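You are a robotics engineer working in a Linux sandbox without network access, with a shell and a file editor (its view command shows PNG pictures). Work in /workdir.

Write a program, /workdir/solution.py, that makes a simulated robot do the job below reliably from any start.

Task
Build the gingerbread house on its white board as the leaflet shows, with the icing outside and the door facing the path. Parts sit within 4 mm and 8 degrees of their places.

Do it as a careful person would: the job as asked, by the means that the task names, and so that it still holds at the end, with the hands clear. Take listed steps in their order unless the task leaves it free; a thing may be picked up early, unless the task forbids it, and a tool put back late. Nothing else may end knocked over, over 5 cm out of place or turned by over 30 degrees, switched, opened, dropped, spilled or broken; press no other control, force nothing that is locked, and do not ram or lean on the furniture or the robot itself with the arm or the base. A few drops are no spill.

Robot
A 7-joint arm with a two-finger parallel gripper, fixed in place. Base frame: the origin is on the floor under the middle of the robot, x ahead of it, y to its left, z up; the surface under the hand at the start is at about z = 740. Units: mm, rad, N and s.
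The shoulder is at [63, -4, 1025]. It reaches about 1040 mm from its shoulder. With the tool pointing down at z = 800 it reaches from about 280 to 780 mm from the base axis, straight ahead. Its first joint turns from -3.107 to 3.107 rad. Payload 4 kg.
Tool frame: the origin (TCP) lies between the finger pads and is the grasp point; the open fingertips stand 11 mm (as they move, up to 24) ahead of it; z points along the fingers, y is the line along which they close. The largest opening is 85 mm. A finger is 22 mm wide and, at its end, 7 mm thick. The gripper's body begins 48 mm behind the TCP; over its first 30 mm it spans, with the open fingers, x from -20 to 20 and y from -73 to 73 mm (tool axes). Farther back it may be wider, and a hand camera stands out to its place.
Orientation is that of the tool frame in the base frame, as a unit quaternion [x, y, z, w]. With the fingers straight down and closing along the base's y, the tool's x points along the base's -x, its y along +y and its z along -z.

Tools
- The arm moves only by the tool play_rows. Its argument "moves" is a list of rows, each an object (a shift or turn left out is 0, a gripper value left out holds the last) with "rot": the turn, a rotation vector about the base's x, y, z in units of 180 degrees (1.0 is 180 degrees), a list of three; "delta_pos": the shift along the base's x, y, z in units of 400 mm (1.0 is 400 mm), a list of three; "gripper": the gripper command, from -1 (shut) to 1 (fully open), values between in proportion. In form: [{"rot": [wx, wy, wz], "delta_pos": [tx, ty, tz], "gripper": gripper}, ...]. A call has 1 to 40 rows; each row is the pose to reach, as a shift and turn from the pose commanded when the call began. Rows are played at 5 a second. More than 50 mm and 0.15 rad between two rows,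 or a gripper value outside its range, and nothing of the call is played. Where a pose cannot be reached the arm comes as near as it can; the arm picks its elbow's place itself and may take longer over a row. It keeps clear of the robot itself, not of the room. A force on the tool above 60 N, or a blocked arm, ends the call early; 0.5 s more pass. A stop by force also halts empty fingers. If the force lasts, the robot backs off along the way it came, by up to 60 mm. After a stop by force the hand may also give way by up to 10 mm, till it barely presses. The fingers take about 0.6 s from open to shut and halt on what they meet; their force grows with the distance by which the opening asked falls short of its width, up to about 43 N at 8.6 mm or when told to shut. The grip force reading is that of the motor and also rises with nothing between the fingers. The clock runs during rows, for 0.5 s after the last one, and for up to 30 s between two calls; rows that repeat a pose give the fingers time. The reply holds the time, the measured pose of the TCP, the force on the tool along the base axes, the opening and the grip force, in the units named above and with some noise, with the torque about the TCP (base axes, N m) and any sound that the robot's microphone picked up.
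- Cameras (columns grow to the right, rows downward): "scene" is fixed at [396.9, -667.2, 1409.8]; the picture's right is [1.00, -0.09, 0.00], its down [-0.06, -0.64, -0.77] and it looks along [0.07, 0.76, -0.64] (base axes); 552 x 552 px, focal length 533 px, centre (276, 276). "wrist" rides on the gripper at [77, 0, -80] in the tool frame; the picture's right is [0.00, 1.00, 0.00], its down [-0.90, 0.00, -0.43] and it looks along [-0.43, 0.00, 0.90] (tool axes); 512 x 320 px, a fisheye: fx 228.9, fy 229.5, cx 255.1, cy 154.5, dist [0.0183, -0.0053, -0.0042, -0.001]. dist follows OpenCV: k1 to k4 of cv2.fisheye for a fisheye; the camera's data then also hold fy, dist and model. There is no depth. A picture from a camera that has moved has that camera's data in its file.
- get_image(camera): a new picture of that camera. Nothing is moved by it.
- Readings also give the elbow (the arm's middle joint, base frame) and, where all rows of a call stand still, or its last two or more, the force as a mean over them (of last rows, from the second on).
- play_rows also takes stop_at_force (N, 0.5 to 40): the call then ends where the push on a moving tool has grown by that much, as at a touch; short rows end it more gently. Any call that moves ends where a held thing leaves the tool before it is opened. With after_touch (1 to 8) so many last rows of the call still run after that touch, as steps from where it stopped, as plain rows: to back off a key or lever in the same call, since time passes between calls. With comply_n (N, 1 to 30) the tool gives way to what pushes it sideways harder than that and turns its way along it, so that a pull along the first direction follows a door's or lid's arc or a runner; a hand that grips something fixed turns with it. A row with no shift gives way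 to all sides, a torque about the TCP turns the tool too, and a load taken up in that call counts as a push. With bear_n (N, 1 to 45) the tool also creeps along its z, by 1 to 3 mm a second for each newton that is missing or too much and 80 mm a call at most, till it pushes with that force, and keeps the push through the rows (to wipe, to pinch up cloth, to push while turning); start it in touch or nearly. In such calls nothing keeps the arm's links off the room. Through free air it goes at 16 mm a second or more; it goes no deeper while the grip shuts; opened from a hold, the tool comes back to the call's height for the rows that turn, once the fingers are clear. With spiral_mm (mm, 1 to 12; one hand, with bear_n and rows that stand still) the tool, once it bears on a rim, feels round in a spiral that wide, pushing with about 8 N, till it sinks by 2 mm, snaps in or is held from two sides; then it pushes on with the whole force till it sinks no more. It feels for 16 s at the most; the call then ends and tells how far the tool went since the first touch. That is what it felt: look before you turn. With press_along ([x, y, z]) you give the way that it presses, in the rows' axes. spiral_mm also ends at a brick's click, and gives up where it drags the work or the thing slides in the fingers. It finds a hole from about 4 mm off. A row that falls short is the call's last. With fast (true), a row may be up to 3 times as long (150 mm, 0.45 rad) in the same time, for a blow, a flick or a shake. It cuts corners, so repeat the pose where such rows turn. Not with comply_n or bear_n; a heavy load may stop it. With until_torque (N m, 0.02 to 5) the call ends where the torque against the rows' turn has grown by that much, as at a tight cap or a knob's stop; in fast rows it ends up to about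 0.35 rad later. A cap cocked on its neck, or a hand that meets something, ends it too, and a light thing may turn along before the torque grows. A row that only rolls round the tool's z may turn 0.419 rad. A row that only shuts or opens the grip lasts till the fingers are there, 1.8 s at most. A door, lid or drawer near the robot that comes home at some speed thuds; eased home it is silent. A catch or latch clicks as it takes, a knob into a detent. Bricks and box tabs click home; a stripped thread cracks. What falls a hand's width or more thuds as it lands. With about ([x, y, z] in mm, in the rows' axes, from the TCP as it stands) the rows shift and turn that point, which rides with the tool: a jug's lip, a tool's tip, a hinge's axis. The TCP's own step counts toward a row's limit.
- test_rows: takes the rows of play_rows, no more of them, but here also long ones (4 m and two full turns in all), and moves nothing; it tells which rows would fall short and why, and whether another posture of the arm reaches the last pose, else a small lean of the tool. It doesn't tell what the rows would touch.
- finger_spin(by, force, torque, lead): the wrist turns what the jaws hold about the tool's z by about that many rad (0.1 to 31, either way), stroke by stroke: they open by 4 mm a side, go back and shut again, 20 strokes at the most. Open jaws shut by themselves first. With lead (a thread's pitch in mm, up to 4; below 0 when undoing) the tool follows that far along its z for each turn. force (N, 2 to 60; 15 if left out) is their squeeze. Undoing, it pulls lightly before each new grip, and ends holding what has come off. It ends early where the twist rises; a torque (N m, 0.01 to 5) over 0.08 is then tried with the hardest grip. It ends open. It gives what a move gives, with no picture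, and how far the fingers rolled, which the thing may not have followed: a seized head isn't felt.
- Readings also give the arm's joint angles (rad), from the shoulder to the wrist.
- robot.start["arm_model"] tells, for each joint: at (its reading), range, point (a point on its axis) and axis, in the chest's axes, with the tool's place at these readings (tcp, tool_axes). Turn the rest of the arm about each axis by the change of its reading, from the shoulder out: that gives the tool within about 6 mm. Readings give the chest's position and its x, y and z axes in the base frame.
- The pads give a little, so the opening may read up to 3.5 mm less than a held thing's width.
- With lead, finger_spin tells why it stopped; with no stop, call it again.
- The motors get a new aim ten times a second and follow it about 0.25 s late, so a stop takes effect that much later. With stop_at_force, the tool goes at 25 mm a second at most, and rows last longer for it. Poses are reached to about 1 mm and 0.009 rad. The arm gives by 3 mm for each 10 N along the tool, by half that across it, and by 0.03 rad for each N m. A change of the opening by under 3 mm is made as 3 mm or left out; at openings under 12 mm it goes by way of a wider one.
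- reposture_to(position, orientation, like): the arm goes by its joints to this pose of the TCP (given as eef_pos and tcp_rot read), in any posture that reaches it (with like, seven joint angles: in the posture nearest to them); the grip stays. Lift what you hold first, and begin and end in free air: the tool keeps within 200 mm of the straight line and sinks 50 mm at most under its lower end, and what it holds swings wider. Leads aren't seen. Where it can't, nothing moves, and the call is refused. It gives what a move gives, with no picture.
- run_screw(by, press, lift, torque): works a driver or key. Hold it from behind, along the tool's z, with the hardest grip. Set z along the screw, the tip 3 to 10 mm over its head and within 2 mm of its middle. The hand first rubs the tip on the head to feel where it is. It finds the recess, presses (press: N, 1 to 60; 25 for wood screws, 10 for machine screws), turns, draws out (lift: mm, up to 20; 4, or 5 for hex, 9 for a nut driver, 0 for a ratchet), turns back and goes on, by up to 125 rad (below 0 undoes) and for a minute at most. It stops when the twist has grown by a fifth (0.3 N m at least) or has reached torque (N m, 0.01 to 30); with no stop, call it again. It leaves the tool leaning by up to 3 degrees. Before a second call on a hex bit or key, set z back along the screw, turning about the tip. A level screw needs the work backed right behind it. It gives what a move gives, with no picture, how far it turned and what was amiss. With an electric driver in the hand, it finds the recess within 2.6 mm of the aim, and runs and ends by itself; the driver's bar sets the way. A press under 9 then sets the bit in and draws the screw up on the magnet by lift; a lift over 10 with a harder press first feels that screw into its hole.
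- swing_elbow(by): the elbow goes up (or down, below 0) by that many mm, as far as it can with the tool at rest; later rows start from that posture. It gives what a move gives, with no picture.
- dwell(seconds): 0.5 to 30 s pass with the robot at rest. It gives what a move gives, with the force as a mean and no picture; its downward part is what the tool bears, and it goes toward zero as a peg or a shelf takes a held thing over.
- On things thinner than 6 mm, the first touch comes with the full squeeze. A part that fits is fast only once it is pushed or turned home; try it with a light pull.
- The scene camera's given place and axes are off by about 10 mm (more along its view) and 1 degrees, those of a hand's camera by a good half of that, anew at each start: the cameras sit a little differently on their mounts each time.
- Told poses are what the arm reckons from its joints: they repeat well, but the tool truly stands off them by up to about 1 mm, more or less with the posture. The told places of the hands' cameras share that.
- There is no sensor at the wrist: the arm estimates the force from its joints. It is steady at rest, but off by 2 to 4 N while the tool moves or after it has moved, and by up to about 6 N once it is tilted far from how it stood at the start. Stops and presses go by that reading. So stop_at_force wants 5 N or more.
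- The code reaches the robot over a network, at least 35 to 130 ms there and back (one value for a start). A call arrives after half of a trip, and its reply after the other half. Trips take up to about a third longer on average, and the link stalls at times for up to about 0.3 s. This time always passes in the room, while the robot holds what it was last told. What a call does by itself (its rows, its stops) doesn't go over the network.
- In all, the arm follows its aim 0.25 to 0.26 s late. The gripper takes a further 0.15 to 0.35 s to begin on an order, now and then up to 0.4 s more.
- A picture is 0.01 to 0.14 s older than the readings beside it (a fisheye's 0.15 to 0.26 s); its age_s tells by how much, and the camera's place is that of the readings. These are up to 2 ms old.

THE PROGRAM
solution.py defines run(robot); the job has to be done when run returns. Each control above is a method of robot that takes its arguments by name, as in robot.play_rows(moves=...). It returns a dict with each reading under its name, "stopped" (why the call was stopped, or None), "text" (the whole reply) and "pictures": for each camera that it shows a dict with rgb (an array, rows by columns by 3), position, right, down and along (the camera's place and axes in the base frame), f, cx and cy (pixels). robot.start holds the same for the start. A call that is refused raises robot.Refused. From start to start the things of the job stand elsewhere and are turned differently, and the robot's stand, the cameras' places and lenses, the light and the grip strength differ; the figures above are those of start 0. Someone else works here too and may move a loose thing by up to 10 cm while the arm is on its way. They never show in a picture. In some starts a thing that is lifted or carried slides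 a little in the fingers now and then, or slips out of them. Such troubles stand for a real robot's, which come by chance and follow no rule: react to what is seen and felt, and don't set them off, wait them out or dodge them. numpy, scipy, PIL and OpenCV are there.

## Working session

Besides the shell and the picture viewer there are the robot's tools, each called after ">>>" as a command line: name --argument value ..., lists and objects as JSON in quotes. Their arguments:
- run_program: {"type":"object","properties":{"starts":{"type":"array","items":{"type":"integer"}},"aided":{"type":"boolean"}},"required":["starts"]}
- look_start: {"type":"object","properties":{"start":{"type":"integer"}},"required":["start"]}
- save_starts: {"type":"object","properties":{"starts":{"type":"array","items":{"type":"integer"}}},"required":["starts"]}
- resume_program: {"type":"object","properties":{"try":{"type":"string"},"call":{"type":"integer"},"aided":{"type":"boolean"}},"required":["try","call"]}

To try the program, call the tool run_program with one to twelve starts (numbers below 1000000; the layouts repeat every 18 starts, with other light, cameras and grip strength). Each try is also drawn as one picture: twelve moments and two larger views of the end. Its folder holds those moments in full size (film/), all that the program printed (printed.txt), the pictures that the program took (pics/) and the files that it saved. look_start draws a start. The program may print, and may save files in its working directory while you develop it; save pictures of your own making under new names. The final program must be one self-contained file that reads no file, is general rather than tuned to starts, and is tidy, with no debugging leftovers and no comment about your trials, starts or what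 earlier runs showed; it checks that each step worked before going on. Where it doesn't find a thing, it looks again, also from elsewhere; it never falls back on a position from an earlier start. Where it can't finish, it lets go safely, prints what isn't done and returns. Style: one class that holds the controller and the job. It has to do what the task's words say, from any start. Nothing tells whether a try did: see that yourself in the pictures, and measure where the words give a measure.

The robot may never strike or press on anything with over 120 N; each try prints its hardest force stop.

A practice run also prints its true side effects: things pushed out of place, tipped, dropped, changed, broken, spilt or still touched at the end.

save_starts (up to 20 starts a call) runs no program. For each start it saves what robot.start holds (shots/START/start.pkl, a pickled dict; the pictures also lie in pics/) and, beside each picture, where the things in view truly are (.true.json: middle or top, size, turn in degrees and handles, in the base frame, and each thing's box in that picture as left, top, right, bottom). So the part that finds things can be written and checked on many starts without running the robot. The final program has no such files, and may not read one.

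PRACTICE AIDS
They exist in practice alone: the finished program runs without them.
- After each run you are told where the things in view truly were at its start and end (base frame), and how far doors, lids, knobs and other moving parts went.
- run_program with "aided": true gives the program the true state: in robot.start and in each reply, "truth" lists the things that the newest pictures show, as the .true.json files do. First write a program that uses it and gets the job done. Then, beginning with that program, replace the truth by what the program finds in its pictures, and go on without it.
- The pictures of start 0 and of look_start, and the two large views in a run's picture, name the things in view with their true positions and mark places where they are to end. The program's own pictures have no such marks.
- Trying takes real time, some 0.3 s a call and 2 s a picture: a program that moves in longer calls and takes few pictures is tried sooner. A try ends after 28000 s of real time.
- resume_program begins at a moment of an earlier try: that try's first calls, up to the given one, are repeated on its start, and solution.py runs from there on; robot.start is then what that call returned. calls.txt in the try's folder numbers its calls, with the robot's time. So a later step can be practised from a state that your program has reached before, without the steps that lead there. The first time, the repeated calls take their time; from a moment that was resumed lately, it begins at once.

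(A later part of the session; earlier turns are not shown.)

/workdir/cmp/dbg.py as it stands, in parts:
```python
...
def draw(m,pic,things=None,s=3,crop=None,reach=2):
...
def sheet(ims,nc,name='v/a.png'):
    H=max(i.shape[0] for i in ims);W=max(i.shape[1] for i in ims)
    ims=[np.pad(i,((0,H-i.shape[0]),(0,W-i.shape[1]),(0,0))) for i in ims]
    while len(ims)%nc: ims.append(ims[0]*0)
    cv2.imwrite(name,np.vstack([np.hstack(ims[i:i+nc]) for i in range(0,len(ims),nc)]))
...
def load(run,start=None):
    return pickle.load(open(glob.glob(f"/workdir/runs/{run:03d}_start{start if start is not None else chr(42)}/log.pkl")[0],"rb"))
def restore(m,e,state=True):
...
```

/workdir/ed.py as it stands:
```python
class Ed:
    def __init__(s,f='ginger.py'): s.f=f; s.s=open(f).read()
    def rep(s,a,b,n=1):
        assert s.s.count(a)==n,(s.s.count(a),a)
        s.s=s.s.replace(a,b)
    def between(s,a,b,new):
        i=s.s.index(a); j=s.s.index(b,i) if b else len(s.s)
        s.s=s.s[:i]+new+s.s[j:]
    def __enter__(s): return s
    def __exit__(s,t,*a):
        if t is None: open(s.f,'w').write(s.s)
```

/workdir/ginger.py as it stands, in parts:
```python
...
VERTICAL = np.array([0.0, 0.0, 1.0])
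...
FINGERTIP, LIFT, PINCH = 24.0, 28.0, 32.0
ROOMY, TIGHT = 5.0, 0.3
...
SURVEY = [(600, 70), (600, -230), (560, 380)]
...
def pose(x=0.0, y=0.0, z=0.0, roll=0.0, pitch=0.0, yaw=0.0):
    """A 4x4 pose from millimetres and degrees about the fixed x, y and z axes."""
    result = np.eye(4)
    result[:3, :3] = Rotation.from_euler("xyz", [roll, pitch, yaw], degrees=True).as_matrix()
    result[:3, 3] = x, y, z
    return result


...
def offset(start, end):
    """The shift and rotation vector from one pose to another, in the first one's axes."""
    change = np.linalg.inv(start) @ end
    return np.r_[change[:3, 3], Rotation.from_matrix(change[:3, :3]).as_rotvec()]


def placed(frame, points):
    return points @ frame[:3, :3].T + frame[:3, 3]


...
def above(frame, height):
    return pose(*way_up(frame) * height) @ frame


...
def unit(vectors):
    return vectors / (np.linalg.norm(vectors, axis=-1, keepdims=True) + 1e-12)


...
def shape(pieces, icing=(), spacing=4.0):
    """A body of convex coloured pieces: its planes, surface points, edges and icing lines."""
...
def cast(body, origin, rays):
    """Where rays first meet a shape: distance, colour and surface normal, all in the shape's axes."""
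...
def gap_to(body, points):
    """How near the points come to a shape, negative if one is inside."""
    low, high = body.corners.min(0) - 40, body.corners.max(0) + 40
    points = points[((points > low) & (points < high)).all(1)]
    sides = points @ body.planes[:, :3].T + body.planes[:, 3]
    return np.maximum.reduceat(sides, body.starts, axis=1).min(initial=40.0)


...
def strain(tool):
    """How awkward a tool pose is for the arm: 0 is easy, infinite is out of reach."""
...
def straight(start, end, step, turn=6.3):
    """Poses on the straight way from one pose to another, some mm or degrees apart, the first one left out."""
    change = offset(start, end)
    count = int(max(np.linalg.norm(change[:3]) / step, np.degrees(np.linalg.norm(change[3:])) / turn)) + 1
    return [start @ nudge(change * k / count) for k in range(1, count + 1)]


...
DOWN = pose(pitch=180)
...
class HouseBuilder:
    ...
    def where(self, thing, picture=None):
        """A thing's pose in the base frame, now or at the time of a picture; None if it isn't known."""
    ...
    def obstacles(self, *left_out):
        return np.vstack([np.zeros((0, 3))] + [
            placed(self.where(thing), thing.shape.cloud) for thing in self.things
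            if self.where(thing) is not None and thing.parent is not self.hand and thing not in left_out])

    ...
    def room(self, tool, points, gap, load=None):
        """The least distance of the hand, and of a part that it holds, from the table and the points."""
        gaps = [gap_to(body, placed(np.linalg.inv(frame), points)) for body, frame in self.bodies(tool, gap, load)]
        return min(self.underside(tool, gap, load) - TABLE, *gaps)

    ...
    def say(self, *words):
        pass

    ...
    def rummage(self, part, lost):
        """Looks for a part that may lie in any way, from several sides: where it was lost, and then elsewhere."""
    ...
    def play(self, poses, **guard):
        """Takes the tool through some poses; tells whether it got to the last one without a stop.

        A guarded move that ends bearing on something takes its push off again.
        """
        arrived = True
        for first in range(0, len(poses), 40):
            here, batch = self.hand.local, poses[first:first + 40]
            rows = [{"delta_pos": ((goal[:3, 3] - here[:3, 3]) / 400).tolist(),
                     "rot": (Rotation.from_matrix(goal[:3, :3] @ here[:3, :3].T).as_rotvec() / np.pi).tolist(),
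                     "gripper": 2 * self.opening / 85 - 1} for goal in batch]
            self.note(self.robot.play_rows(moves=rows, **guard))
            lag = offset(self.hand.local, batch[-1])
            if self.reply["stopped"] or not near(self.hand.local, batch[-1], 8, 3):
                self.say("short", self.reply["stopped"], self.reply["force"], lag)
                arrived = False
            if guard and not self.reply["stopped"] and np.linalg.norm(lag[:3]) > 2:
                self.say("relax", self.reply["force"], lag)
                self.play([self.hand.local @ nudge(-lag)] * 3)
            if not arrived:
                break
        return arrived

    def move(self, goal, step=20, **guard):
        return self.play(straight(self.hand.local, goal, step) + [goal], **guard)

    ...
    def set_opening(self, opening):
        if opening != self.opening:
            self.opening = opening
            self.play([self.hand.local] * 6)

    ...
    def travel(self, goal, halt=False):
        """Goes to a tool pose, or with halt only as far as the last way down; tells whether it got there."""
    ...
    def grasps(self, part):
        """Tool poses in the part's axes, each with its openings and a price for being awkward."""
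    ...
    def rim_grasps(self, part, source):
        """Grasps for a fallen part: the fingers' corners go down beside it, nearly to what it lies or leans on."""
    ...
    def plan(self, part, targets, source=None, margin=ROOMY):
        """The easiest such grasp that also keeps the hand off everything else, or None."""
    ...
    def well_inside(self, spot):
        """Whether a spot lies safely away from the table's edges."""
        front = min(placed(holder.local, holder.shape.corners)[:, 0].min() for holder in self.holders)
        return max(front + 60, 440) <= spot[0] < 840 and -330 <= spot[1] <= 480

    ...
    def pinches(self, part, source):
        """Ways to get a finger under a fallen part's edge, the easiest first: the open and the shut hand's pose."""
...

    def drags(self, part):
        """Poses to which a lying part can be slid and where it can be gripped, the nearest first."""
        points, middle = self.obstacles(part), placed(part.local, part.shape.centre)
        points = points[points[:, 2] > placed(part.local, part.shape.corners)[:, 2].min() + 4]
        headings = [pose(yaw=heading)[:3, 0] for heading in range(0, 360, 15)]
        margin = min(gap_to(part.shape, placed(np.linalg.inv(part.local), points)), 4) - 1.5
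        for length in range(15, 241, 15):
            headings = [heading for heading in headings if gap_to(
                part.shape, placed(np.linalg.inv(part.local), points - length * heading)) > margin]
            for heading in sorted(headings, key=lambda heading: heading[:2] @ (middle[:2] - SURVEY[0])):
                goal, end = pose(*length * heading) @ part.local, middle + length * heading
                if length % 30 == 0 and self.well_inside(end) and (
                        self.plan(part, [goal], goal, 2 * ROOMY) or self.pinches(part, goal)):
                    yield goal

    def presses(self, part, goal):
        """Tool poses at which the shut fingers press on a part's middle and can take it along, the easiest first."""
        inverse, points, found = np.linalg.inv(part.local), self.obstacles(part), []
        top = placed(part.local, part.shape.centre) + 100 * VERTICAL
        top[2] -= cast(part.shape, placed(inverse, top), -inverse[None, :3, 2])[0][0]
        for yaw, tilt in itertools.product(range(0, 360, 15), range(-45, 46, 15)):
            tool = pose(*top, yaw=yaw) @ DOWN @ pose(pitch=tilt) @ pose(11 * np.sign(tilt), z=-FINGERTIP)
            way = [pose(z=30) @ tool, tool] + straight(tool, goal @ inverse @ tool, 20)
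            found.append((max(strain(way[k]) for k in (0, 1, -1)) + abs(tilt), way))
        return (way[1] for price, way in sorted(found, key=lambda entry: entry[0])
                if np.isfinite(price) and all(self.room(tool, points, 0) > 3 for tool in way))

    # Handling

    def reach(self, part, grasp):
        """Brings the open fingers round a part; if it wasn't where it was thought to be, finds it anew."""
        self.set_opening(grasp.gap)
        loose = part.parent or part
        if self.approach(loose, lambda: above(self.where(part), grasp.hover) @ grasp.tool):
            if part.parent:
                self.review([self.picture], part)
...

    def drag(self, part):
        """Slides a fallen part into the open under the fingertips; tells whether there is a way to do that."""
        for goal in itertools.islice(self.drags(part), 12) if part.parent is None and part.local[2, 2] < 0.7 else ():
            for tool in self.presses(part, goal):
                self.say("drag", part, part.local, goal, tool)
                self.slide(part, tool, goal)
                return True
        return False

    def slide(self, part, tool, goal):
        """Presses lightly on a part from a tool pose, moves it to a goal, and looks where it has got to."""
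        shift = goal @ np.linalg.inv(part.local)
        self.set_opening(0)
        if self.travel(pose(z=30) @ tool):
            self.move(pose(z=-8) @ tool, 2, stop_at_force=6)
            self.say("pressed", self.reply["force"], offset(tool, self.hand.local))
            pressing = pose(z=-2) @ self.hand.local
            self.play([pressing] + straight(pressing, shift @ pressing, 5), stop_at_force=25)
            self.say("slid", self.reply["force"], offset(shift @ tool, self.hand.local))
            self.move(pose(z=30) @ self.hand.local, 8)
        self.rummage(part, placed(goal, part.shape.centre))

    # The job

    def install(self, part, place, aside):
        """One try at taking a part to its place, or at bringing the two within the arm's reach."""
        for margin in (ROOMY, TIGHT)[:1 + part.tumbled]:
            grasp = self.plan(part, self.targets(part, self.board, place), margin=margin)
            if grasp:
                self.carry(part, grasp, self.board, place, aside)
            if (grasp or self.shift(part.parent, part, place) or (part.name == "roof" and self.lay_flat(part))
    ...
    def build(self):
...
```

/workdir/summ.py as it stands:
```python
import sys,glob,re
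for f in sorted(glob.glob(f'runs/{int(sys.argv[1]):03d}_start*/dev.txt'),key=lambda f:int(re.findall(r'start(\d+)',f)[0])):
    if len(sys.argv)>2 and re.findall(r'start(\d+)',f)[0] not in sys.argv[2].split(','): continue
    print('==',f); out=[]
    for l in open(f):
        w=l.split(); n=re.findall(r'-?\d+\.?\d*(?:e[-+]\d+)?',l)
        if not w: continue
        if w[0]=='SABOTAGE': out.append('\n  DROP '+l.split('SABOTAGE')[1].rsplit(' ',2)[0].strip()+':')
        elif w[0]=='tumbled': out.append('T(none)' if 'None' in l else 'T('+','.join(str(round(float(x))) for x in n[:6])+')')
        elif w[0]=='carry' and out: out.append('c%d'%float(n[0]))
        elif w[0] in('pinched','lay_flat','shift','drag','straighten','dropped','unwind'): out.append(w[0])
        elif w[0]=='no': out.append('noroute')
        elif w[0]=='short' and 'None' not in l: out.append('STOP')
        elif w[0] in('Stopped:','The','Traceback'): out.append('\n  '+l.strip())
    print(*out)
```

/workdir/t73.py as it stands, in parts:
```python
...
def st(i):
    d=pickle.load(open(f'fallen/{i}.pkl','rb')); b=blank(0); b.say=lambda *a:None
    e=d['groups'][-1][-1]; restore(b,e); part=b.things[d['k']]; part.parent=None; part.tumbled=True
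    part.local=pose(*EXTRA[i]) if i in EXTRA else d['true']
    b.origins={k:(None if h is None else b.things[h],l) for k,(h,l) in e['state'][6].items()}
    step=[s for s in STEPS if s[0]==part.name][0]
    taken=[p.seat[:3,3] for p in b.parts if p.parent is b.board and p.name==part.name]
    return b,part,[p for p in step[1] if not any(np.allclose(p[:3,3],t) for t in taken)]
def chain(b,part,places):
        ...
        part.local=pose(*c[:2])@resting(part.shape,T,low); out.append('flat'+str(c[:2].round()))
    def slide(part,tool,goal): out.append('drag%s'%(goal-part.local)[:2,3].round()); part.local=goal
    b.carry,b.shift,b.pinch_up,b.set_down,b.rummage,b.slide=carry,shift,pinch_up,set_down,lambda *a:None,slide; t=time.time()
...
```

```bash
cd /workdir && grep -v "^   side\|iced\|choose\|track\|^#" runs/053_start33/dev.txt | cut -c1-190 | head -60; grep "^#" runs/053_start33/dev.txt | tail -1; python - <<'EOF'
from dbg import *
L=load(53,33); ims=[]
idx=[i for i,e in enumerate(L) if e['camera']=='scene']
print(len(idx))
for i in [idx[int(k)] for k in np.linspace(0,len(idx)-1,8)]: ims.append(cv2.resize(L[i]['data']['rgb'][110:380,220:532,::-1],None,fx=1.2,fy=1.2))
sheet(ims,4)
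EOF
```

```text
   tumbled roof [ 805.76   -0.88  764.48 -160.49   -2.58   94.95] 2.09 0.81 [ 805.76   -0.88  764.48 -160.49   -2.58   94.95]
   drag roof [ 805.76   -0.88  764.48 -160.49   -2.58   94.95] [ 805.76   29.12  764.48 -160.49   -2.58   94.95] [805.38  -2.94 792.02 180.   -15.   -30.  ]
   short stopped in row 19: the force on the tool changed by as much as was asked; the commanded pose now lies on the row's line, as far along as the tool got [-1.3  0.5  1.7] [-2.57  0.44  
   pressed [-1.3  0.5  1.7] [ 0.51 -0.46  1.4  -0.14 -0.08 -0.21]
   slid [-1.2 -3.   3.5] [ 0.35  0.03  1.77 -0.1   0.03 -0.31]
   tumbled roof [ 804.88    9.02  764.17 -161.4     1.04   89.8 ] 2.10 0.81 [ 804.88    9.02  764.17 -161.4     1.04   89.8 ]
   drag roof [ 804.88    9.02  764.17 -161.4     1.04   89.8 ] [ 826.1    30.23  764.17 -161.4     1.04   89.8 ] [805.29   8.83 791.55 180.   -15.    -0.  ]
   short stopped in row 20: the force on the tool changed by as much as was asked; the commanded pose now lies on the row's line, as far along as the tool got [-1.9 -0.4  1.2] [-3.98 -0.22  
   pressed [-1.9 -0.4  1.2] [ 1.86  0.24  1.64 -0.04  0.51  0.34]
   slid [-1.9  0.3  0.5] [ 1.46  0.25  4.22 -0.16  0.51  0.33]
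   tumbled roof [ 804.75    9.88  764.43 -161.14    1.37   89.2 ] 2.10 0.83 [ 804.75    9.88  764.43 -161.14    1.37   89.2 ]
   drag roof [ 804.75    9.88  764.43 -161.14    1.37   89.2 ] [ 819.75   35.87  764.43 -161.14    1.37   89.2 ] [805.11   9.67 791.85 180.   -15.    -0.  ]
   short stopped in row 21: the force on the tool changed by as much as was asked; the commanded pose now lies on the row's line, as far along as the tool got [-1.7 -0.8  0.3] [-3.   -0.11  
   pressed [-1.7 -0.8  0.3] [ 0.91  0.12  1.64  0.29  0.17 -0.42]
   slid [-1.8  0.3  0.1] [ 0.53  0.1   3.81  0.29  0.17 -0.42]
   tumbled roof [ 805.07    9.62  764.49 -161.54    1.28   89.64] 2.09 0.82 [ 805.07    9.62  764.49 -161.54    1.28   89.64]
   drag roof [ 805.07    9.62  764.49 -161.54    1.28   89.64] [ 820.07   35.6   764.49 -161.54    1.28   89.64] [805.51   9.39 791.85 180.   -15.    -0.  ]
   short stopped in row 21: the force on the tool changed by as much as was asked; the commanded pose now lies on the row's line, as far along as the tool got [-1.4  0.   1.2] [-3.33 -0.59  
   pressed [-1.4  0.   1.2] [ 1.26  0.58  1.39  0.03  0.06 -0.23]
   slid [-2.4  0.2 -0.4] [ 0.54 -0.14  3.68  0.03  0.06 -0.23]
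   tumbled roof [ 805.05    9.19  764.52 -161.54    1.11   89.7 ] 2.08 0.82 [ 805.05    9.19  764.52 -161.54    1.11   89.7 ]
   drag roof [ 805.05    9.19  764.52 -161.54    1.11   89.7 ] [ 812.82   38.17  764.52 -161.54    1.11   89.7 ] [805.34   7.85 791.88 180.   -15.   -15.  ]
   short stopped in row 20: the force on the tool changed by as much as was asked; the commanded pose now lies on the row's line, as far along as the tool got [-2.  -0.7  0.9] [-2.78 -0.37  
   pressed [-2.  -0.7  0.9] [ 0.68  0.36  1.86 -0.05  0.31 -0.17]
   slid [-2.5 -0.2  0.1] [-0.03  0.16  4.05 -0.05  0.31 -0.17]
   tumbled roof [ 805.64   11.95  763.49 -161.79    0.93   89.3 ] 2.06 0.81 [ 805.64   11.95  763.49 -161.79    0.93   89.3 ]
   drag roof [ 805.64   11.95  763.49 -161.79    0.93   89.3 ] [ 820.64   37.93  763.49 -161.79    0.93   89.3 ] [806.13  11.82 790.81 180.   -15.    -0.  ]
   short stopped in row 20: the force on the tool changed by as much as was asked; the commanded pose now lies on the row's line, as far along as the tool got [-2.  -0.4  1.4] [-2.2  -0.29  
   pressed [-2.  -0.4  1.4] [ 0.14  0.26  1.03 -0.21 -0.07 -0.14]
   slid [-1.1  0.1  0.7] [-0.81  0.14  2.64 -0.21 -0.07 -0.14]
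   tumbled roof [ 804.42   12.77  764.84 -161.87    1.34   89.07] 2.07 0.81 [ 804.42   12.77  764.84 -161.87    1.34   89.07]
   drag roof [ 804.42   12.77  764.84 -161.87    1.34   89.07] [ 819.42   38.76  764.84 -161.87    1.34   89.07] [804.92  12.58 792.15 180.   -15.    -0.  ]
   short stopped in row 20: the force on the tool changed by as much as was asked; the commanded pose now lies on the row's line, as far along as the tool got [-2.1  0.6  1.4] [-2.4  -0.04  
   pressed [-2.1  0.6  1.4] [ 0.32  0.02  1.87 -0.11  0.06 -0.01]
   slid [-2.8  0.5  0.6] [-0.87  0.9   3.62 -0.23  0.06 -0.03]
   tumbled roof [ 804.59   12.77  764.36 -161.78    1.24   89.16] 2.05 0.81 [ 804.59   12.77  764.36 -161.78    1.24   89.16]
   drag roof [ 804.59   12.77  764.36 -161.78    1.24   89.16] [ 819.59   38.75  764.36 -161.78    1.24   89.16] [805.07  12.58 791.69 180.   -15.    -0.  ]
   short stopped in row 20: the force on the tool changed by as much as was asked; the commanded pose now lies on the row's line, as far along as the tool got [-2.3 -0.7  1.1] [-3.29 -0.46  
   pressed [-2.3 -0.7  1.1] [1.16 0.47 1.85 0.1  0.51 0.13]
   slid [-2.4  0.5 -0.5] [ 0.5   0.35  3.94  0.    0.4  -0.  ]
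   tumbled roof [ 807.74   13.51  762.91 -162.04    1.72   88.28] 2.06 0.83 [ 807.74   13.51  762.91 -162.04    1.72   88.28]
   drag roof [ 807.74   13.51  762.91 -162.04    1.72   88.28] [ 828.96   34.73  762.91 -162.04    1.72   88.28] [808.27  13.29 790.21 180.   -15.    -0.  ]
   short stopped in row 21: the force on the tool changed by as much as was asked; the commanded pose now lies on the row's line, as far along as the tool got [-2.   0.5  1.3] [-3.42 -0.11  
   pressed [-2.   0.5  1.3] [ 1.3   0.12  1.51 -0.03  0.51  0.23]
   slid [-1.4  0.1 -0.1] [ 0.17 -0.07  4.11 -0.03  0.4   0.23]
   tumbled roof [ 804.09   12.28  764.89 -161.49   -1.45   90.18] 2.02 0.77 [ 804.09   12.28  764.89 -161.49   -1.45   90.18]
   drag roof [ 804.09   12.28  764.89 -161.49   -1.45   90.18] [ 804.09   42.28  764.89 -161.49   -1.45   90.18] [803.93  10.35 792.26 180.   -15.   -30.  ]
   short stopped in row 19: the force on the tool changed by as much as was asked; the commanded pose now lies on the row's line, as far along as the tool got [-1.8  0.   0.4] [-2.27  0.14  
   pressed [-1.8  0.   0.4] [ 0.23 -0.14  1.36  0.05 -0.25 -0.18]
   relax [-0.6 -0.7  2.3] [ 0.42  0.89  1.77 -0.04 -0.11  0.11]
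   slid [-0.8 -0.1 -0.7] [-1.11 -1.01  1.31 -0.15  0.28 -0.32]
   tumbled roof [ 804.4    29.49  763.89 -162.6     2.15   87.49] 2.02 0.79 [ 804.4    29.49  763.89 -162.6     2.15   87.49]
   drag roof [ 804.4    29.49  763.89 -162.6     2.15   87.49] [ 804.4    59.49  763.89 -162.6     2.15   87.49] [804.44  27.03 791.12 180.   -15.   -30.  ]
   short stopped in row 19: the force on the tool changed by as much as was asked; the commanded pose now lies on the row's line, as far along as the tool got [-1.2 -0.4  1.1] [-2.41 -1.02  
   pressed [-1.2 -0.4  1.1] [ 0.34  1.03  1.15  0.08 -0.02  0.07]
   relax [-0.5 -2.8  4.5] [-1.12  0.49  1.66  0.02 -0.36  0.  ]
   slid [-1.2 -1.3  1. ] [ 0.07 -0.6   0.77  0.05  0.34  0.07]
   tumbled roof [ 803.73   46.56  765.78 -164.5     3.56   86.67] 1.92 0.67 [ 803.73   46.56  765.78 -164.5     3.56   86.67]
   drag roof [ 803.73   46.56  765.78 -164.5     3.56   86.67] [ 803.73   76.56  765.78 -164.5     3.56   86.67] [804.57  44.91 792.8  180.   -15.   -15.  ]
   short stopped in row 20: the force on the tool changed by as much as was asked; the commanded pose now lies on the row's line, as far along as the tool got [-2.   0.2  1. ] [-2.14 -0.23  
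#67 c445 t=1539 run scene real=1432 q=[-0.   1.  -0.2  0.4  0.2  1.7 -0.1]
27
```

View /workdir/v/a.png

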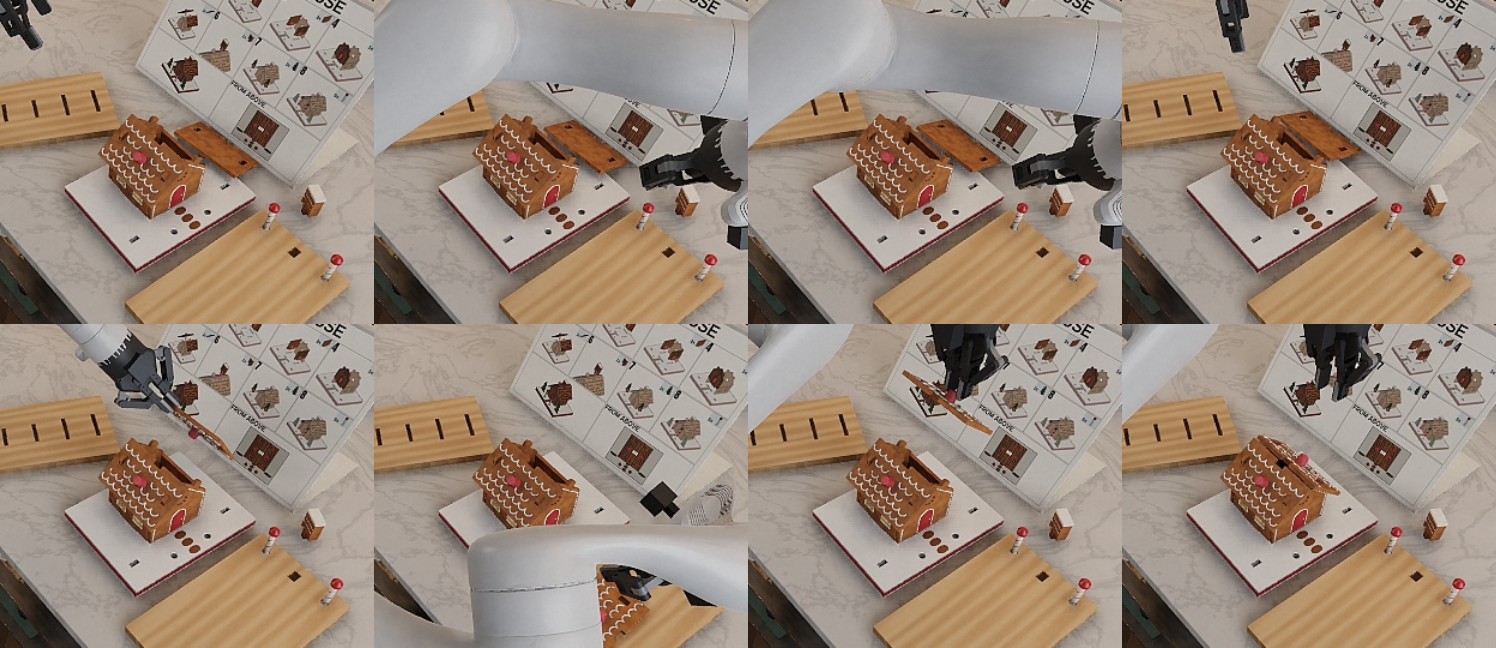

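```bash
cd /workdir && python - <<'EOF'
from ed import Ed
with Ed() as e:
    e.between('''            self.move(pose(z=-8) @ tool, 2, stop_at_force=6)
''','''            self.move(pose(z=30) @ self.hand.local, 8)
        self.rummage(part, placed(goal''','''            self.move(tool, 3, stop_at_force=6)
            self.say("pressed", self.reply["force"], offset(tool, self.hand.local))
            way = [self.hand.local] * 5 + straight(self.hand.local, shift @ self.hand.local, 7)
            self.play(way, bear_n=8, press_along=[0, 0, -1])
            self.say("slid", self.reply["force"], offset(shift @ tool, self.hand.local), self.reply["text"])
''')
EOF
cat > hook.py <<'EOF'
b.cfg={'until':'roof'}
for part in b.parts:
    if part.local is None: b.rummage(part,np.array([800.,0,760])); p=part
for k in range(3):
    if b.pinches(p,p.local): print('PINCHABLE'); break
    b.drag(p)
EOF
```

```text
(no output)
```

>>> resume_program --try "045_start33" --call 201

```text
start 33: the program ran to its end; ended at 629 s after 52 calls; force stops 0; side effects: none; picture: runs/054_start33/film.png
truly, at the start (base frame, mm): slotted house board middle [654.0, -10.0, 750.0], turned -3.0 degrees; gingerbread window gable middle [714.0, 239.0, 807.0], turned -117.0 degrees; gingerbread door gable middle [661.0, 266.0, 807.0], turned -117.0 degrees; gingerbread wall middle [607.0, 292.0, 783.0], turned -117.0 degrees; gingerbread roof middle [655.0, -230.0, 768.0], turned -91.0 degrees; gingerbread fir tree middle [519.0, 384.0, 784.0], turned -117.0 degrees; peppermint stick middle [741.0, -172.0, 781.0], turned -91.0 degrees; gingerbread wall middle [553.0, 319.0, 783.0], turned -117.0 degrees; gingerbread roof middle [498.0, -293.0, 768.0], turned 55.0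 degrees; gingerbread fir tree middle [481.0, 309.0, 784.0], turned -117.0 degrees; peppermint stick middle [738.0, -292.0, 781.0], turned -91.0 degrees; gingerbread chimney middle [833.0, -188.0, 767.0], turned 59.0 degrees; wall rack middle [607.0, 292.0, 748.0], turned -117.0 degrees
truly, at the end (base frame, mm): slotted house board middle [654.0, -10.0, 750.0], turned -3.0 degrees; gingerbread window gable middle [659.0, 62.0, 811.0], turned 177.0 degrees; gingerbread door gable middle [653.0, -45.0, 811.0], turned -3.0 degrees; gingerbread wall middle [604.0, 11.0, 787.0], turned -94.0 degrees; gingerbread roof middle [614.0, 10.0, 851.0], turned -93.0 degrees; gingerbread fir tree middle [519.0, 384.0, 784.0], turned -117.0 degrees; peppermint stick middle [741.0, -172.0, 781.0], turned -91.0 degrees; gingerbread wall middle [707.0, 5.0, 787.0], turned 86.0 degrees; gingerbread roof middle [798.0, 42.0, 753.0], turned 88.0 degrees; gingerbread fir tree middle [481.0, 309.0, 784.0], turned -117.0 degrees; peppermint stick middle [738.0, -292.0, 781.0], turned -91.0 degrees; gingerbread chimney middle [833.0, -188.0, 767.0], turned 59.0 degrees; wall rack middle [607.0, 292.0, 748.0], turned -117.0 degrees
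```

```bash
cd /workdir && grep -v "^   side\|iced\|choose\|track\|^#" runs/054_start33/dev.txt | cut -c1-420 | head -30
```

```text
   tumbled roof [ 805.76   -0.87  764.49 -160.48   -2.57   94.94] 2.09 0.81 [ 805.76   -0.87  764.49 -160.48   -2.57   94.94]
   drag roof [ 805.76   -0.87  764.49 -160.48   -2.57   94.94] [ 805.76   29.13  764.49 -160.48   -2.57   94.94] [805.37  -2.94 792.02 180.   -15.   -30.  ]
   pressed [-2.4  0.6  0.4] [ 0.57  0.45 -0.34 -0.01 -0.48 -0.22]
   relax [-0.7 -3.6  8.5] [-3.43 -2.56 -3.97  0.12 -0.99 -0.16]
   slid [-2.4  0.7  9.7] [ 5.11  1.46  4.6   0.08  1.29 -0.01] clock: 413.8 | eef_pos: [810.1, 22.1, 789.3] | tcp_rot: [0.956, -0.256, 0.137, 0.036] | force: [-2.4, 0.7, 9.7] | mean force: [-2.67, 0.71, 9.82] | ft_torque: [-0.12, -0.24, 0.06] | finger_gap: 0.0 | gripper_force: 22.9 | joint angles: [0.283, 1.183, 0.588, 0.798, -0.447, 1.016, -0.428] | elbow: [436.8, 103.0, 1180.1] | joints allow a turn about the tool'
   short None [-2.1 -0.5  1. ] [ 3.91 -1.27 -8.46  0.22  0.42  0.06]
   tumbled roof [ 805.6     7.96  763.86 -161.3    -2.43   92.25] 2.09 0.83 [ 805.6     7.96  763.86 -161.3    -2.43   92.25]
   drag roof [ 805.6     7.96  763.86 -161.3    -2.43   92.25] [ 805.6    37.96  763.86 -161.3    -2.43   92.25] [805.39   6.07 791.27 180.   -15.   -30.  ]
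   pressed [-1.1  0.   0.8] [0.13 0.29 0.28 0.09 0.08 0.19]
   relax [-0.1 -3.6  7.1] [-3.24 -1.75 -2.46  0.33 -0.33  0.41]
   slid [-3.2  0.3  8.4] [ 4.35  0.44  3.58  0.12  0.7  -0.62] clock: 494.8 | eef_pos: [809.6, 32.8, 789.4] | tcp_rot: [0.958, -0.251, 0.132, 0.035] | force: [-3.2, 0.3, 8.4] | mean force: [-3.2, 0.12, 8.16] | ft_torque: [-0.07, -0.44, 0.2] | finger_gap: 0.0 | gripper_force: 22.4 | joint angles: [0.236, 1.169, 0.407, 0.771, -0.253, 1.014, -0.513] | elbow: [439.2, 85.0, 1187.2] | joints allow a turn about the tool's z
   tumbled roof [ 800.91   20.16  764.14 -168.04   -1.54   91.18] 2.11 0.85 [ 800.91   20.16  764.14 -168.04   -1.54   91.18]
   drag roof [ 800.91   20.16  764.14 -168.04   -1.54   91.18] [ 800.91   50.16  764.14 -168.04   -1.54   91.18] [802.05  18.21 790.74 180.   -15.   -30.  ]
   pressed [-0.5  0.8  1.1] [-0.52 -0.1  -0.16  0.1   0.09  0.08]
   relax [-1.  -2.2  6. ] [-3.94 -1.71 -1.6   0.16 -0.28  0.02]
   slid [-2.5  0.5  7.1] [ 5.16 -0.2   2.5  -0.15  0.4  -0.07] clock: 573.6 | eef_pos: [807.0, 45.2, 790.2] | tcp_rot: [0.957, -0.256, 0.129, 0.036] | force: [-2.5, 0.5, 7.1] | mean force: [-3.07, 0.26, 7.57] | ft_torque: [-0.13, -0.22, -0.02] | finger_gap: 0.0 | gripper_force: 23.2 | joint angles: [0.192, 1.159, 0.209, 0.757, -0.033, 1.019, -0.637] | elbow: [439.9, 69.1, 1192.1] | joints allow a turn about the tool'
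   tumbled roof [ 802.47   39.41  764.61 -160.85   -2.05   87.98] 1.93 0.70 [ 802.47   39.41  764.61 -160.85   -2.05   87.98]
```

```bash
cd /workdir && python - <<'EOF'
from ed import Ed
with Ed() as e:
    e.rep('''            if guard and not self.reply["stopped"] and np.linalg.norm(lag[:3]) > 2:''','''            if "stop_at_force" in guard and not self.reply["stopped"] and np.linalg.norm(lag[:3]) > 2:''')
    e.between('    def drags(self, part):','    # Handling','''    def drags(self, part):
        """Spots to which a lying part's middle can be slid and where it can be gripped, the nearest first."""
        points, middle = self.obstacles(part), placed(part.local, part.shape.centre)
        points = points[points[:, 2] > placed(part.local, part.shape.corners)[:, 2].min() + 4]
        headings = [pose(yaw=heading)[:3, 0] for heading in range(0, 360, 15)]
        margin = min(gap_to(part.shape, placed(np.linalg.inv(part.local), points)), 4) - 1.5
        for length in range(15, 241, 15):
            headings = [heading for heading in headings if gap_to(
                part.shape, placed(np.linalg.inv(part.local), points - length * heading)) > margin]
            for heading in sorted(headings, key=lambda heading: heading[:2] @ (middle[:2] - SURVEY[0])):
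                goal, spot = pose(*length * heading) @ part.local, middle + length * heading
                if length % 30 == 0 and self.well_inside(spot) and (
                        self.plan(part, [goal], goal, 2 * ROOMY) or self.pinches(part, goal)):
                    yield spot

    def stroke(self, part, spot):
        """The tool poses by which the shut fingers press on a part's middle and take it to a spot, or None."""
        inverse, points, found = np.linalg.inv(part.local), self.obstacles(part), []
        top = placed(part.local, part.shape.centre) + 100 * VERTICAL
        top[2] -= cast(part.shape, placed(inverse, top), -inverse[None, :3, 2])[0][0]
        shift = (spot - top)[:2]
        for yaw, tilt in itertools.product(range(0, 360, 15), range(-45, 46, 15)):
            tool = pose(*top, yaw=yaw) @ DOWN @ pose(pitch=tilt) @ pose(11 * np.sign(tilt), z=-FINGERTIP)
            way = [pose(z=30) @ tool, tool] + straight(tool, pose(*shift + 10 * unit(shift)) @ tool, 8)
            found.append((max(strain(way[k]) for k in (0, 1, -1)) + abs(tilt), way))
        return next((way for price, way in sorted(found, key=lambda entry: entry[0])
                     if np.isfinite(price) and all(self.room(tool, points, 0) > 3 for tool in way)), None)

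''')
    e.between('    def drag(self, part):','    # The job','''    def drag(self, part):
        """Slides a fallen part into the open under the fingertips; tells whether there is a way to do that."""
        for spot in itertools.islice(self.drags(part), 12) if part.parent is None and part.local[2, 2] < 0.7 else ():
            if self.stroke(part, spot):
                for _ in range(4):
                    way = self.stroke(part, spot)
                    if way and np.linalg.norm((placed(part.local, part.shape.centre) - spot)[:2]) > 8:
                        self.say("drag", part, part.local, spot, way[1])
                        self.slide(way)
                        self.rummage(part, spot)
                return True
        return False

    def slide(self, way):
        """Sets the shut fingers down at the start of a stroke, and follows it with a light push."""
        self.set_opening(0)
        if self.travel(way[0]):
            self.move(way[1], 3, stop_at_force=6)
            self.play(way[1:2] * 4 + way[1:], bear_n=6, press_along=[0, 0, -1])
            self.say("slid", self.reply["force"], offset(way[-1], self.hand.local))
            self.move(pose(z=30) @ self.hand.local, 8)

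''')
s=open('t73.py').read()
s=s.replace("""    def slide(part,tool,goal): out.append('drag%s'%(goal-part.local)[:2,3].round()); part.local=goal""","""    def slide(way):
        d=(way[-1]-way[1])[:2,3]; d-=10*unit(d); out.append('drag%s'%d.round()); part.local=pose(*d)@part.local""")
open('t73.py','w').write(s)
EOF
cat > hook.py <<'EOF'
b.cfg={'until':'roof'}
for part in b.parts:
    if part.local is None: b.rummage(part,np.array([800.,0,760]))
b.build()
EOF
echo '["045_start9", 90]' > resume.json; python t73.py "[95,20,103,112,77,122]"
```

```text
95 window gable [ 733  417  761 -100   -1  -81] ok ['drag[  0. -30.]', 'table*92', 'rack*85', 'board50'] 5s
20 wall [438 375 760  89   0 103] ok ['drag[ 16. -58.]', 'table*86', 'board18'] 28s
103 roof [ 806   -2  765 -162   -3   95] ok ['drag[-0. 30.]', 'flat[ 553. -230.]', 'board44'] 17s
112 roof [ 808   31  763 -172   -3   93] ok ['drag[-23. -87.]', 'flat[530. 480.]', 'tray3', 'board50'] 20s
77 roof [ 754  243  765 -170    2  110] ok ['drag[16. 58.]', 'flat[ 500. -330.]', 'board81'] 22s
122 window gable [599 418 766  18   0 -95] stuck [] 9s
```

>>> resume_program --try "045_start9" --call 202

```text
start 9: the program ran to its end; ended at 682 s after 133 calls; force stops 0; side effects: none; picture: runs/055_start9/film.png
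truly, at the start (base frame, mm): slotted house board middle [659.0, 48.0, 750.0], turned -13.0 degrees; gingerbread window gable middle [731.0, 280.0, 807.0], turned -90.0 degrees; gingerbread door gable middle [671.0, 280.0, 807.0], turned -90.0 degrees; gingerbread wall middle [611.0, 280.0, 783.0], turned -90.0 degrees; gingerbread roof middle [653.0, -213.0, 768.0], turned -93.0 degrees; gingerbread fir tree middle [491.0, 323.0, 784.0], turned -90.0 degrees; peppermint stick middle [741.0, -157.0, 781.0], turned -93.0 degrees; gingerbread wall middle [551.0, 281.0, 783.0], turned -90.0 degrees; gingerbread roof middle [510.0, -240.0, 768.0], turned 86.0 degrees; gingerbread fir tree middle [491.0, 239.0, 784.0], turned -90.0 degrees; peppermint stick middle [735.0, -277.0, 781.0], turned -93.0 degrees; gingerbread chimney middle [885.0, -223.0, 767.0], turned -138.0 degrees; wall rack middle [611.0, 280.0, 748.0], turned -90.0 degrees
truly, at the end (base frame, mm): slotted house board middle [659.0, 48.0, 750.0], turned -13.0 degrees; gingerbread window gable middle [675.0, 118.0, 811.0], turned 168.0 degrees; gingerbread door gable middle [652.0, 14.0, 811.0], turned -12.0 degrees; gingerbread roof middle [622.0, 75.0, 851.0], turned -103.0 degrees; gingerbread fir tree middle [491.0, 323.0, 784.0], turned -90.0 degrees; peppermint stick middle [741.0, -158.0, 781.0], turned -93.0 degrees; gingerbread wall middle [613.0, 77.0, 787.0], turned -102.0 degrees; gingerbread roof middle [705.0, 57.0, 851.0], turned 77.0 degrees; gingerbread fir tree middle [491.0, 239.0, 784.0], turned -90.0 degrees; peppermint stick middle [735.0, -278.0, 781.0], turned -93.0 degrees; gingerbread chimney middle [885.0, -223.0, 767.0], turned -138.0 degrees; leaflet middle [956.0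, 96.0, 873.0], turned -89.0 degrees; wall rack middle [611.0, 280.0, 748.0], turned -90.0 degrees; roof rack middle [613.0, -211.0, 748.0], turned -93.0 degrees
Stopped: enough. Not done: tree, tree, chimney, stick, stick.
```

```bash
cd /workdir && grep -v "^   side\|iced\|choose\|track\|^#" runs/055_start9/dev.txt | cut -c1-150 | head -40
```

```text
   tumbled roof [ 807.91   30.98  762.67 -170.35   -2.59   93.45] 2.17 0.92 [ 807.91   30.98  762.67 -170.35   -2.59   93.45]
   drag roof [ 807.91   30.98  762.67 -170.35   -2.59   93.45] [782.39 -55.56 750.94] [809.95  30.23 789.1  180.   -15.   -15.  ]
   slid [0.  4.8 6.6] [ 0.17 -3.38 -0.75  0.54  0.35 -0.21]
   tumbled roof [ 783.25  -57.7   762.52 -162.82   -4.16   92.36] 2.16 0.86 [ 783.25  -57.7   762.52 -162.82   -4.16   92.36]
   lay_flat roof 43.85 [ 783.25  -57.7   762.52 -162.82   -4.16   92.36] [ 742.71 -111.42  782.75 -137.18    4.16  -87.64] [478.6  530.4  797.18 123. 
   pinched 12.40 [0.9 2.5 7.1]
   lifted 6.90 [ 1.4  0.8 -1.2]
   in hand [-1.25  0.91  0.01 -0.23 -0.15  2.47]
   unwind [ 479.38   -0.09 1050.04 -179.84    0.    -90.  ] [-0.79  0.61 -1.37  1.5  -2.55 -1.51  1.  ] 1047.06
   unwound [ 480.48   -0.79 1050.24  179.92    0.08  -90.  ] [ 0.02  0.27  0.03  1.52 -0.01  1.35 -1.55]
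   tumbled roof [519.64 485.01 739.08  -0.58  -0.31 -90.82] 2.27 0.95 [519.64 485.01 739.08  -0.58  -0.31 -90.82]
   carry roof 3.02 [ -0.  -0.  33. 180.   0. -90.] [ 654.75 -207.86  755.17    0.43   -0.15   88.06]
   gripped roof 18.40 13.10 [ 0.77  0.18 -2.   -0.22  0.1   0.13]
   entry roof [ 0.15 -0.3  15.83 -0.3  -0.08  0.26]
   sunk roof [-0.06  0.29 -0.23 -0.09  0.28  0.31] [0.  2.4 2.3]
   carry roof 51.20 [ -3.6    6.23  34.46 180.   -40.   -60.  ] [697.1   61.81 842.18  39.96   0.01  78.18]
   gripped roof 17.90 11.00 [ 1.3   0.43 -1.53 -0.15  0.15  0.28]
   entry roof [ 0.27 -0.57 17.19 -0.25 -0.3  -0.24]
   sunk roof [-0.24  0.03 -1.   -0.04 -0.11  0.  ] [0.8 3.  1.7]
   present roof 0.82 0.84 [ 0.03 -0.19 -0.48 -0.28 -0.12  0.06]
Stopped: enough.
Not done: tree, tree, chimney, stick, stick.
```

```bash
cd /workdir && python - <<'EOF'
from t73 import *
b,part,places=st(122); src=part.local; pts=b.obstacles(part)
print([ (t.name,p6(b.where(t)).round()) for t in b.things if t.name in('door gable','rack','wall')])
for g in itertools.chain(b.grasps(part),b.rim_grasps(part,src)):
    s=[strain(above(src,z)@g.tool) for z in (0,g.hover)]
    if np.isfinite(s[0]): print(g.rim,p6(src@g.tool).round(),np.round(s),[round(b.room(above(src,z)@g.tool,pts,g.gap),1) for z in (6*g.rim,20,40)])
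print(len(b.pinches(part,src)))
d=pickle.load(open('fallen/122.pkl','rb')); ims=[]
for e in d['groups'][-1]:
    p=restore(b,e,False); part.local=src; ims.append(draw(b,p,[part],s=1.4 if e['camera']=='wrist' else .8))
sheet(ims,3)
EOF
```

```text
[('rack', array([513., 415., 755.,   0.,   0., -95.])), ('door gable', array([572., 409., 755.,   8.,   0., -95.])), ('wall', array([453., 420., 755.,   0.,   0., -95.])), ('wall', array([513., 415., 755.,   0.,   0., -95.]))]
False [568. 425. 862. 161.  19.  79.] [6. 6.] [np.float64(-2.7), np.float64(0.6), np.float64(13.6)]
False [567. 423. 863. 161.  10.  82.] [0. 0.] [np.float64(-2.7), np.float64(1.0), np.float64(12.6)]
False [567. 421. 863. 162.   0.  85.] [0. 0.] [np.float64(-1.8), np.float64(1.0), np.float64(10.9)]
False [567. 419. 863. 161.  -9.  88.] [0. 0.] [np.float64(-2.7), np.float64(0.9), np.float64(8.5)]
False [567. 417. 862. 161. -19.  92.] [5. 0.] [np.float64(-2.7), np.float64(0.4), np.float64(7.6)]
False [567. 415. 861. 159. -28.  95.] [12.  9.] [np.float64(-2.7), np.float64(0.4), np.float64(9.0)]
False [567. 413. 860. 157. -37. 100.] [7. 5.] [np.float64(-2.7), np.float64(0.4), np.float64(10.5)]
False [ 568.  411.  857. -147.   55.  -67.] [0. 0.] [np.float64(-2.7), np.float64(0.3), np.float64(14.3)]
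False [ 568.  412.  859. -153.   46.  -74.] [0. 0.] [np.float64(-2.7), np.float64(0.3), np.float64(13.4)]
False [ 567.  413.  860. -157.   37.  -80.] [5. 5.] [np.float64(-2.7), np.float64(0.4), np.float64(10.5)]
False [ 567.  415.  861. -159.   28.  -85.] [12.  9.] [np.float64(-2.7), np.float64(0.4), np.float64(9.0)]
False [ 567.  417.  862. -161.   19.  -88.] [5. 0.] [np.float64(-2.7), np.float64(0.4), np.float64(7.6)]
False [ 567.  419.  863. -161.    9.  -92.] [0. 0.] [np.float64(-2.7), np.float64(0.9), np.float64(8.5)]
False [ 567.  421.  863. -162.   -0.  -95.] [8. 8.] [np.float64(-1.8), np.float64(1.0), np.float64(10.9)]
False [ 567.  423.  863. -161.  -10.  -98.] [11. 10.] [np.float64(-2.7), np.float64(1.0), np.float64(12.6)]
False [ 568.  425.  862. -161.  -19. -101.] [16. 16.] [np.float64(-2.7), np.float64(0.6), np.float64(13.6)]
0
```

View /workdir/v/a.png

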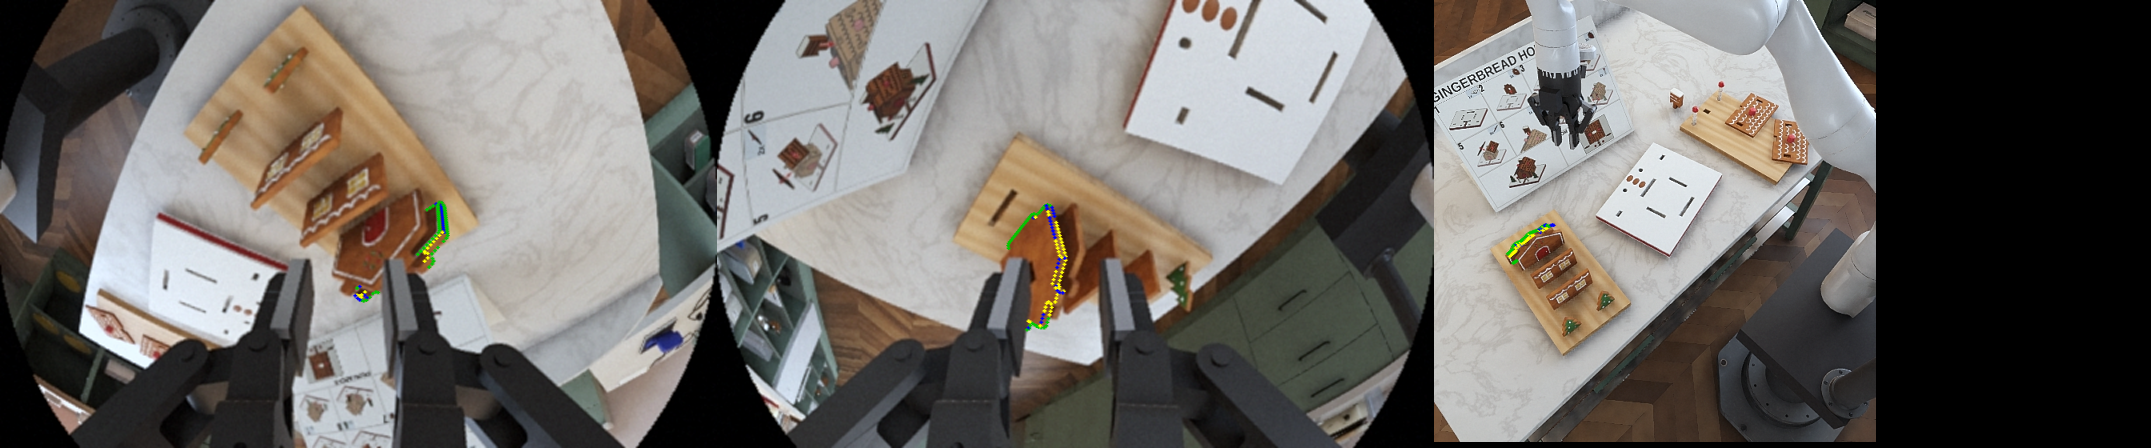

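```bash
cd /workdir && python - <<'EOF'
from ed import Ed
with Ed() as e:
    e.rep('''        tilts = [30, -30, 45, -45, 60, -60] + [0] * (part.name != "roof")
        up = VERTICAL if source[2, 2] < 0.7 else source[:3, 1] * np.sign(source[2, 1])
''','''        steep = source[2, 2] > 0.7
        tilts = [30, -30, 45, -45, 60, -60] + [0] * (part.name != "roof") + [75, -75, 88, -88] * int(steep)
        up = source[:3, 1] * np.sign(source[2, 1]) if steep else VERTICAL
''')
EOF
python t73.py "[122]"; python summ.py 51 11 | cut -c1-300; grep -n "^#" runs/051_start11/dev.txt | head -30 | tail -16
```

```text
122 window gable [599 418 766  18   0 -95] ok ['board*89'] 5s
== runs/051_start11/dev.txt

  DROP window gable: dropped T(none) T(none) T(none) T(none) 
  Stopped: the window gable has fallen and is nowhere to be seen.
19:#6 c17 t=53 approach wrist real=56 q=[ 0.6  1.   0.1  0.7 -0.3  1.3 -2.1]
22:#7 c20 t=57 reach wrist real=60 q=[ 0.6  1.   0.1  0.8 -0.3  1.2 -2.1]
26:#8 c22 t=60 grip wrist real=65 q=[ 0.6  1.   0.1  0.8 -0.3  1.2 -2.1]
27:#9 c24 t=61 take wrist real=68 q=[ 0.6  1.   0.1  0.8 -0.3  1.3 -2.1]
33:#11 c31 t=71 put wrist real=78 q=[ 0.6  0.9  0.1  0.7 -0.3  1.4 -2.2]
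35:#12 c34 t=76 recover wrist real=82 q=[ 0.4  0.6  0.1  1.3 -0.3  1.1 -2. ]
48:#14 c37 t=82 recover wrist real=89 q=[ 0.3  0.3  0.2  1.9 -0.1  1.  -1.8]
54:#16 c40 t=87 rummage wrist real=95 q=[ 0.3  0.9  0.   0.8 -0.3  1.5 -1.6]
55:#17 c43 t=103 rummage wrist real=105 q=[ 0.8  0.9 -0.5  0.8  0.6  1.6  1.4]
99:#19 c46 t=137 rummage wrist real=231 q=[ 0.4  0.8 -0.3  0.9  0.4  1.6  0.9]
100:#20 c49 t=150 rummage wrist real=239 q=[-0.2  0.8  0.1  0.9 -0.3  1.6 -1. ]
144:#22 c52 t=184 rummage wrist real=401 q=[-0.7  0.8  0.3  1.  -0.4  1.5 -1.2]
145:#23 c55 t=196 rummage wrist real=409 q=[-0.4  0.8 -0.2  0.9  0.2  1.4  1. ]
187:#25 c58 t=233 rummage wrist real=556 q=[ 0.9  0.9 -0.4  0.7  0.6  1.6  1.2]
188:#26 c61 t=247 rummage wrist real=565 q=[ 0.3  0.9  0.   0.7 -0.2  1.6 -1.3]
233:#28 c64 t=279 run scene real=677 q=[ 0.3  0.9  0.   0.6 -0.3  1.7 -1.3]
```

```bash
cd /workdir && cat > hook.py <<'EOF'
b.cfg={'until':'door gable'}
for part in b.parts:
    if part.local is None:
        h,l=b.origins[part.number]; b.rummage(part,(b.where(h)@l)[:3,3])
b.build()
EOF
echo '["051_start11", 16]' > resume.json
```

```text
(no output)
```

>>> resume_program --try "051_start11" --call 40

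```text
start 11: the program ran to its end; ended at 348 s after 148 calls; force stops 0; side effects: none; picture: runs/056_start11/film.png
truly, at the start (base frame, mm): slotted house board middle [509.0, 105.0, 750.0], turned 105.0 degrees; gingerbread window gable middle [633.0, 403.0, 807.0], turned -95.0 degrees; gingerbread door gable middle [573.0, 408.0, 807.0], turned -95.0 degrees; gingerbread wall middle [513.0, 413.0, 783.0], turned -95.0 degrees; gingerbread roof middle [523.0, -257.0, 768.0], turned -81.0 degrees; gingerbread fir tree middle [398.0, 466.0, 784.0], turned -95.0 degrees; peppermint stick middle [612.0, -122.0, 781.0], turned -83.0 degrees; gingerbread wall middle [454.0, 419.0, 783.0], turned -95.0 degrees; gingerbread roof middle [391.0, -254.0, 768.0], turned -55.0 degrees; gingerbread fir tree middle [390.0, 382.0, 784.0], turned -95.0 degrees; peppermint stick middle [628.0, -241.0, 781.0], turned -83.0 degrees; gingerbread chimney middle [702.0, -145.0, 767.0], turned 5.0 degrees; roof rack middle [496.0, -197.0, 748.0], turned -83.0 degrees; leaflet middle [829.0, 201.0, 873.0], turned -95.0 degrees; wall rack middle [513.0, 413.0, 748.0], turned -95.0 degrees
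truly, at the end (base frame, mm): slotted house board middle [509.0, 105.0, 750.0], turned 105.0 degrees; gingerbread window gable middle [440.0, 87.0, 811.0], turned -75.0 degrees; gingerbread door gable middle [543.0, 114.0, 811.0], turned 105.0 degrees; gingerbread wall middle [505.0, 51.0, 787.0], turned 15.0 degrees; gingerbread roof middle [523.0, -257.0, 768.0], turned -81.0 degrees; gingerbread fir tree middle [401.0, 457.0, 784.0], turned -97.0 degrees; peppermint stick middle [612.0, -122.0, 781.0], turned -83.0 degrees; gingerbread wall middle [478.0, 150.0, 787.0], turned -165.0 degrees; gingerbread roof middle [391.0, -254.0, 768.0], turned -55.0 degrees; gingerbread fir tree middle [391.0, 374.0, 784.0], turned -97.0 degrees; peppermint stick middle [628.0, -241.0, 781.0], turned -83.0 degrees; gingerbread chimney middle [702.0, -145.0, 767.0], turned 5.0 degrees; leaflet middle [829.0, 201.0, 873.0], turned -95.0 degrees; wall rack middle [515.0, 400.0, 748.0], turned -97.0 degrees; roof rack middle [496.0, -197.0, 748.0], turned -83.0 degrees
Stopped: enough. Not done: tree, tree, roof, roof, chimney, stick, stick.
```

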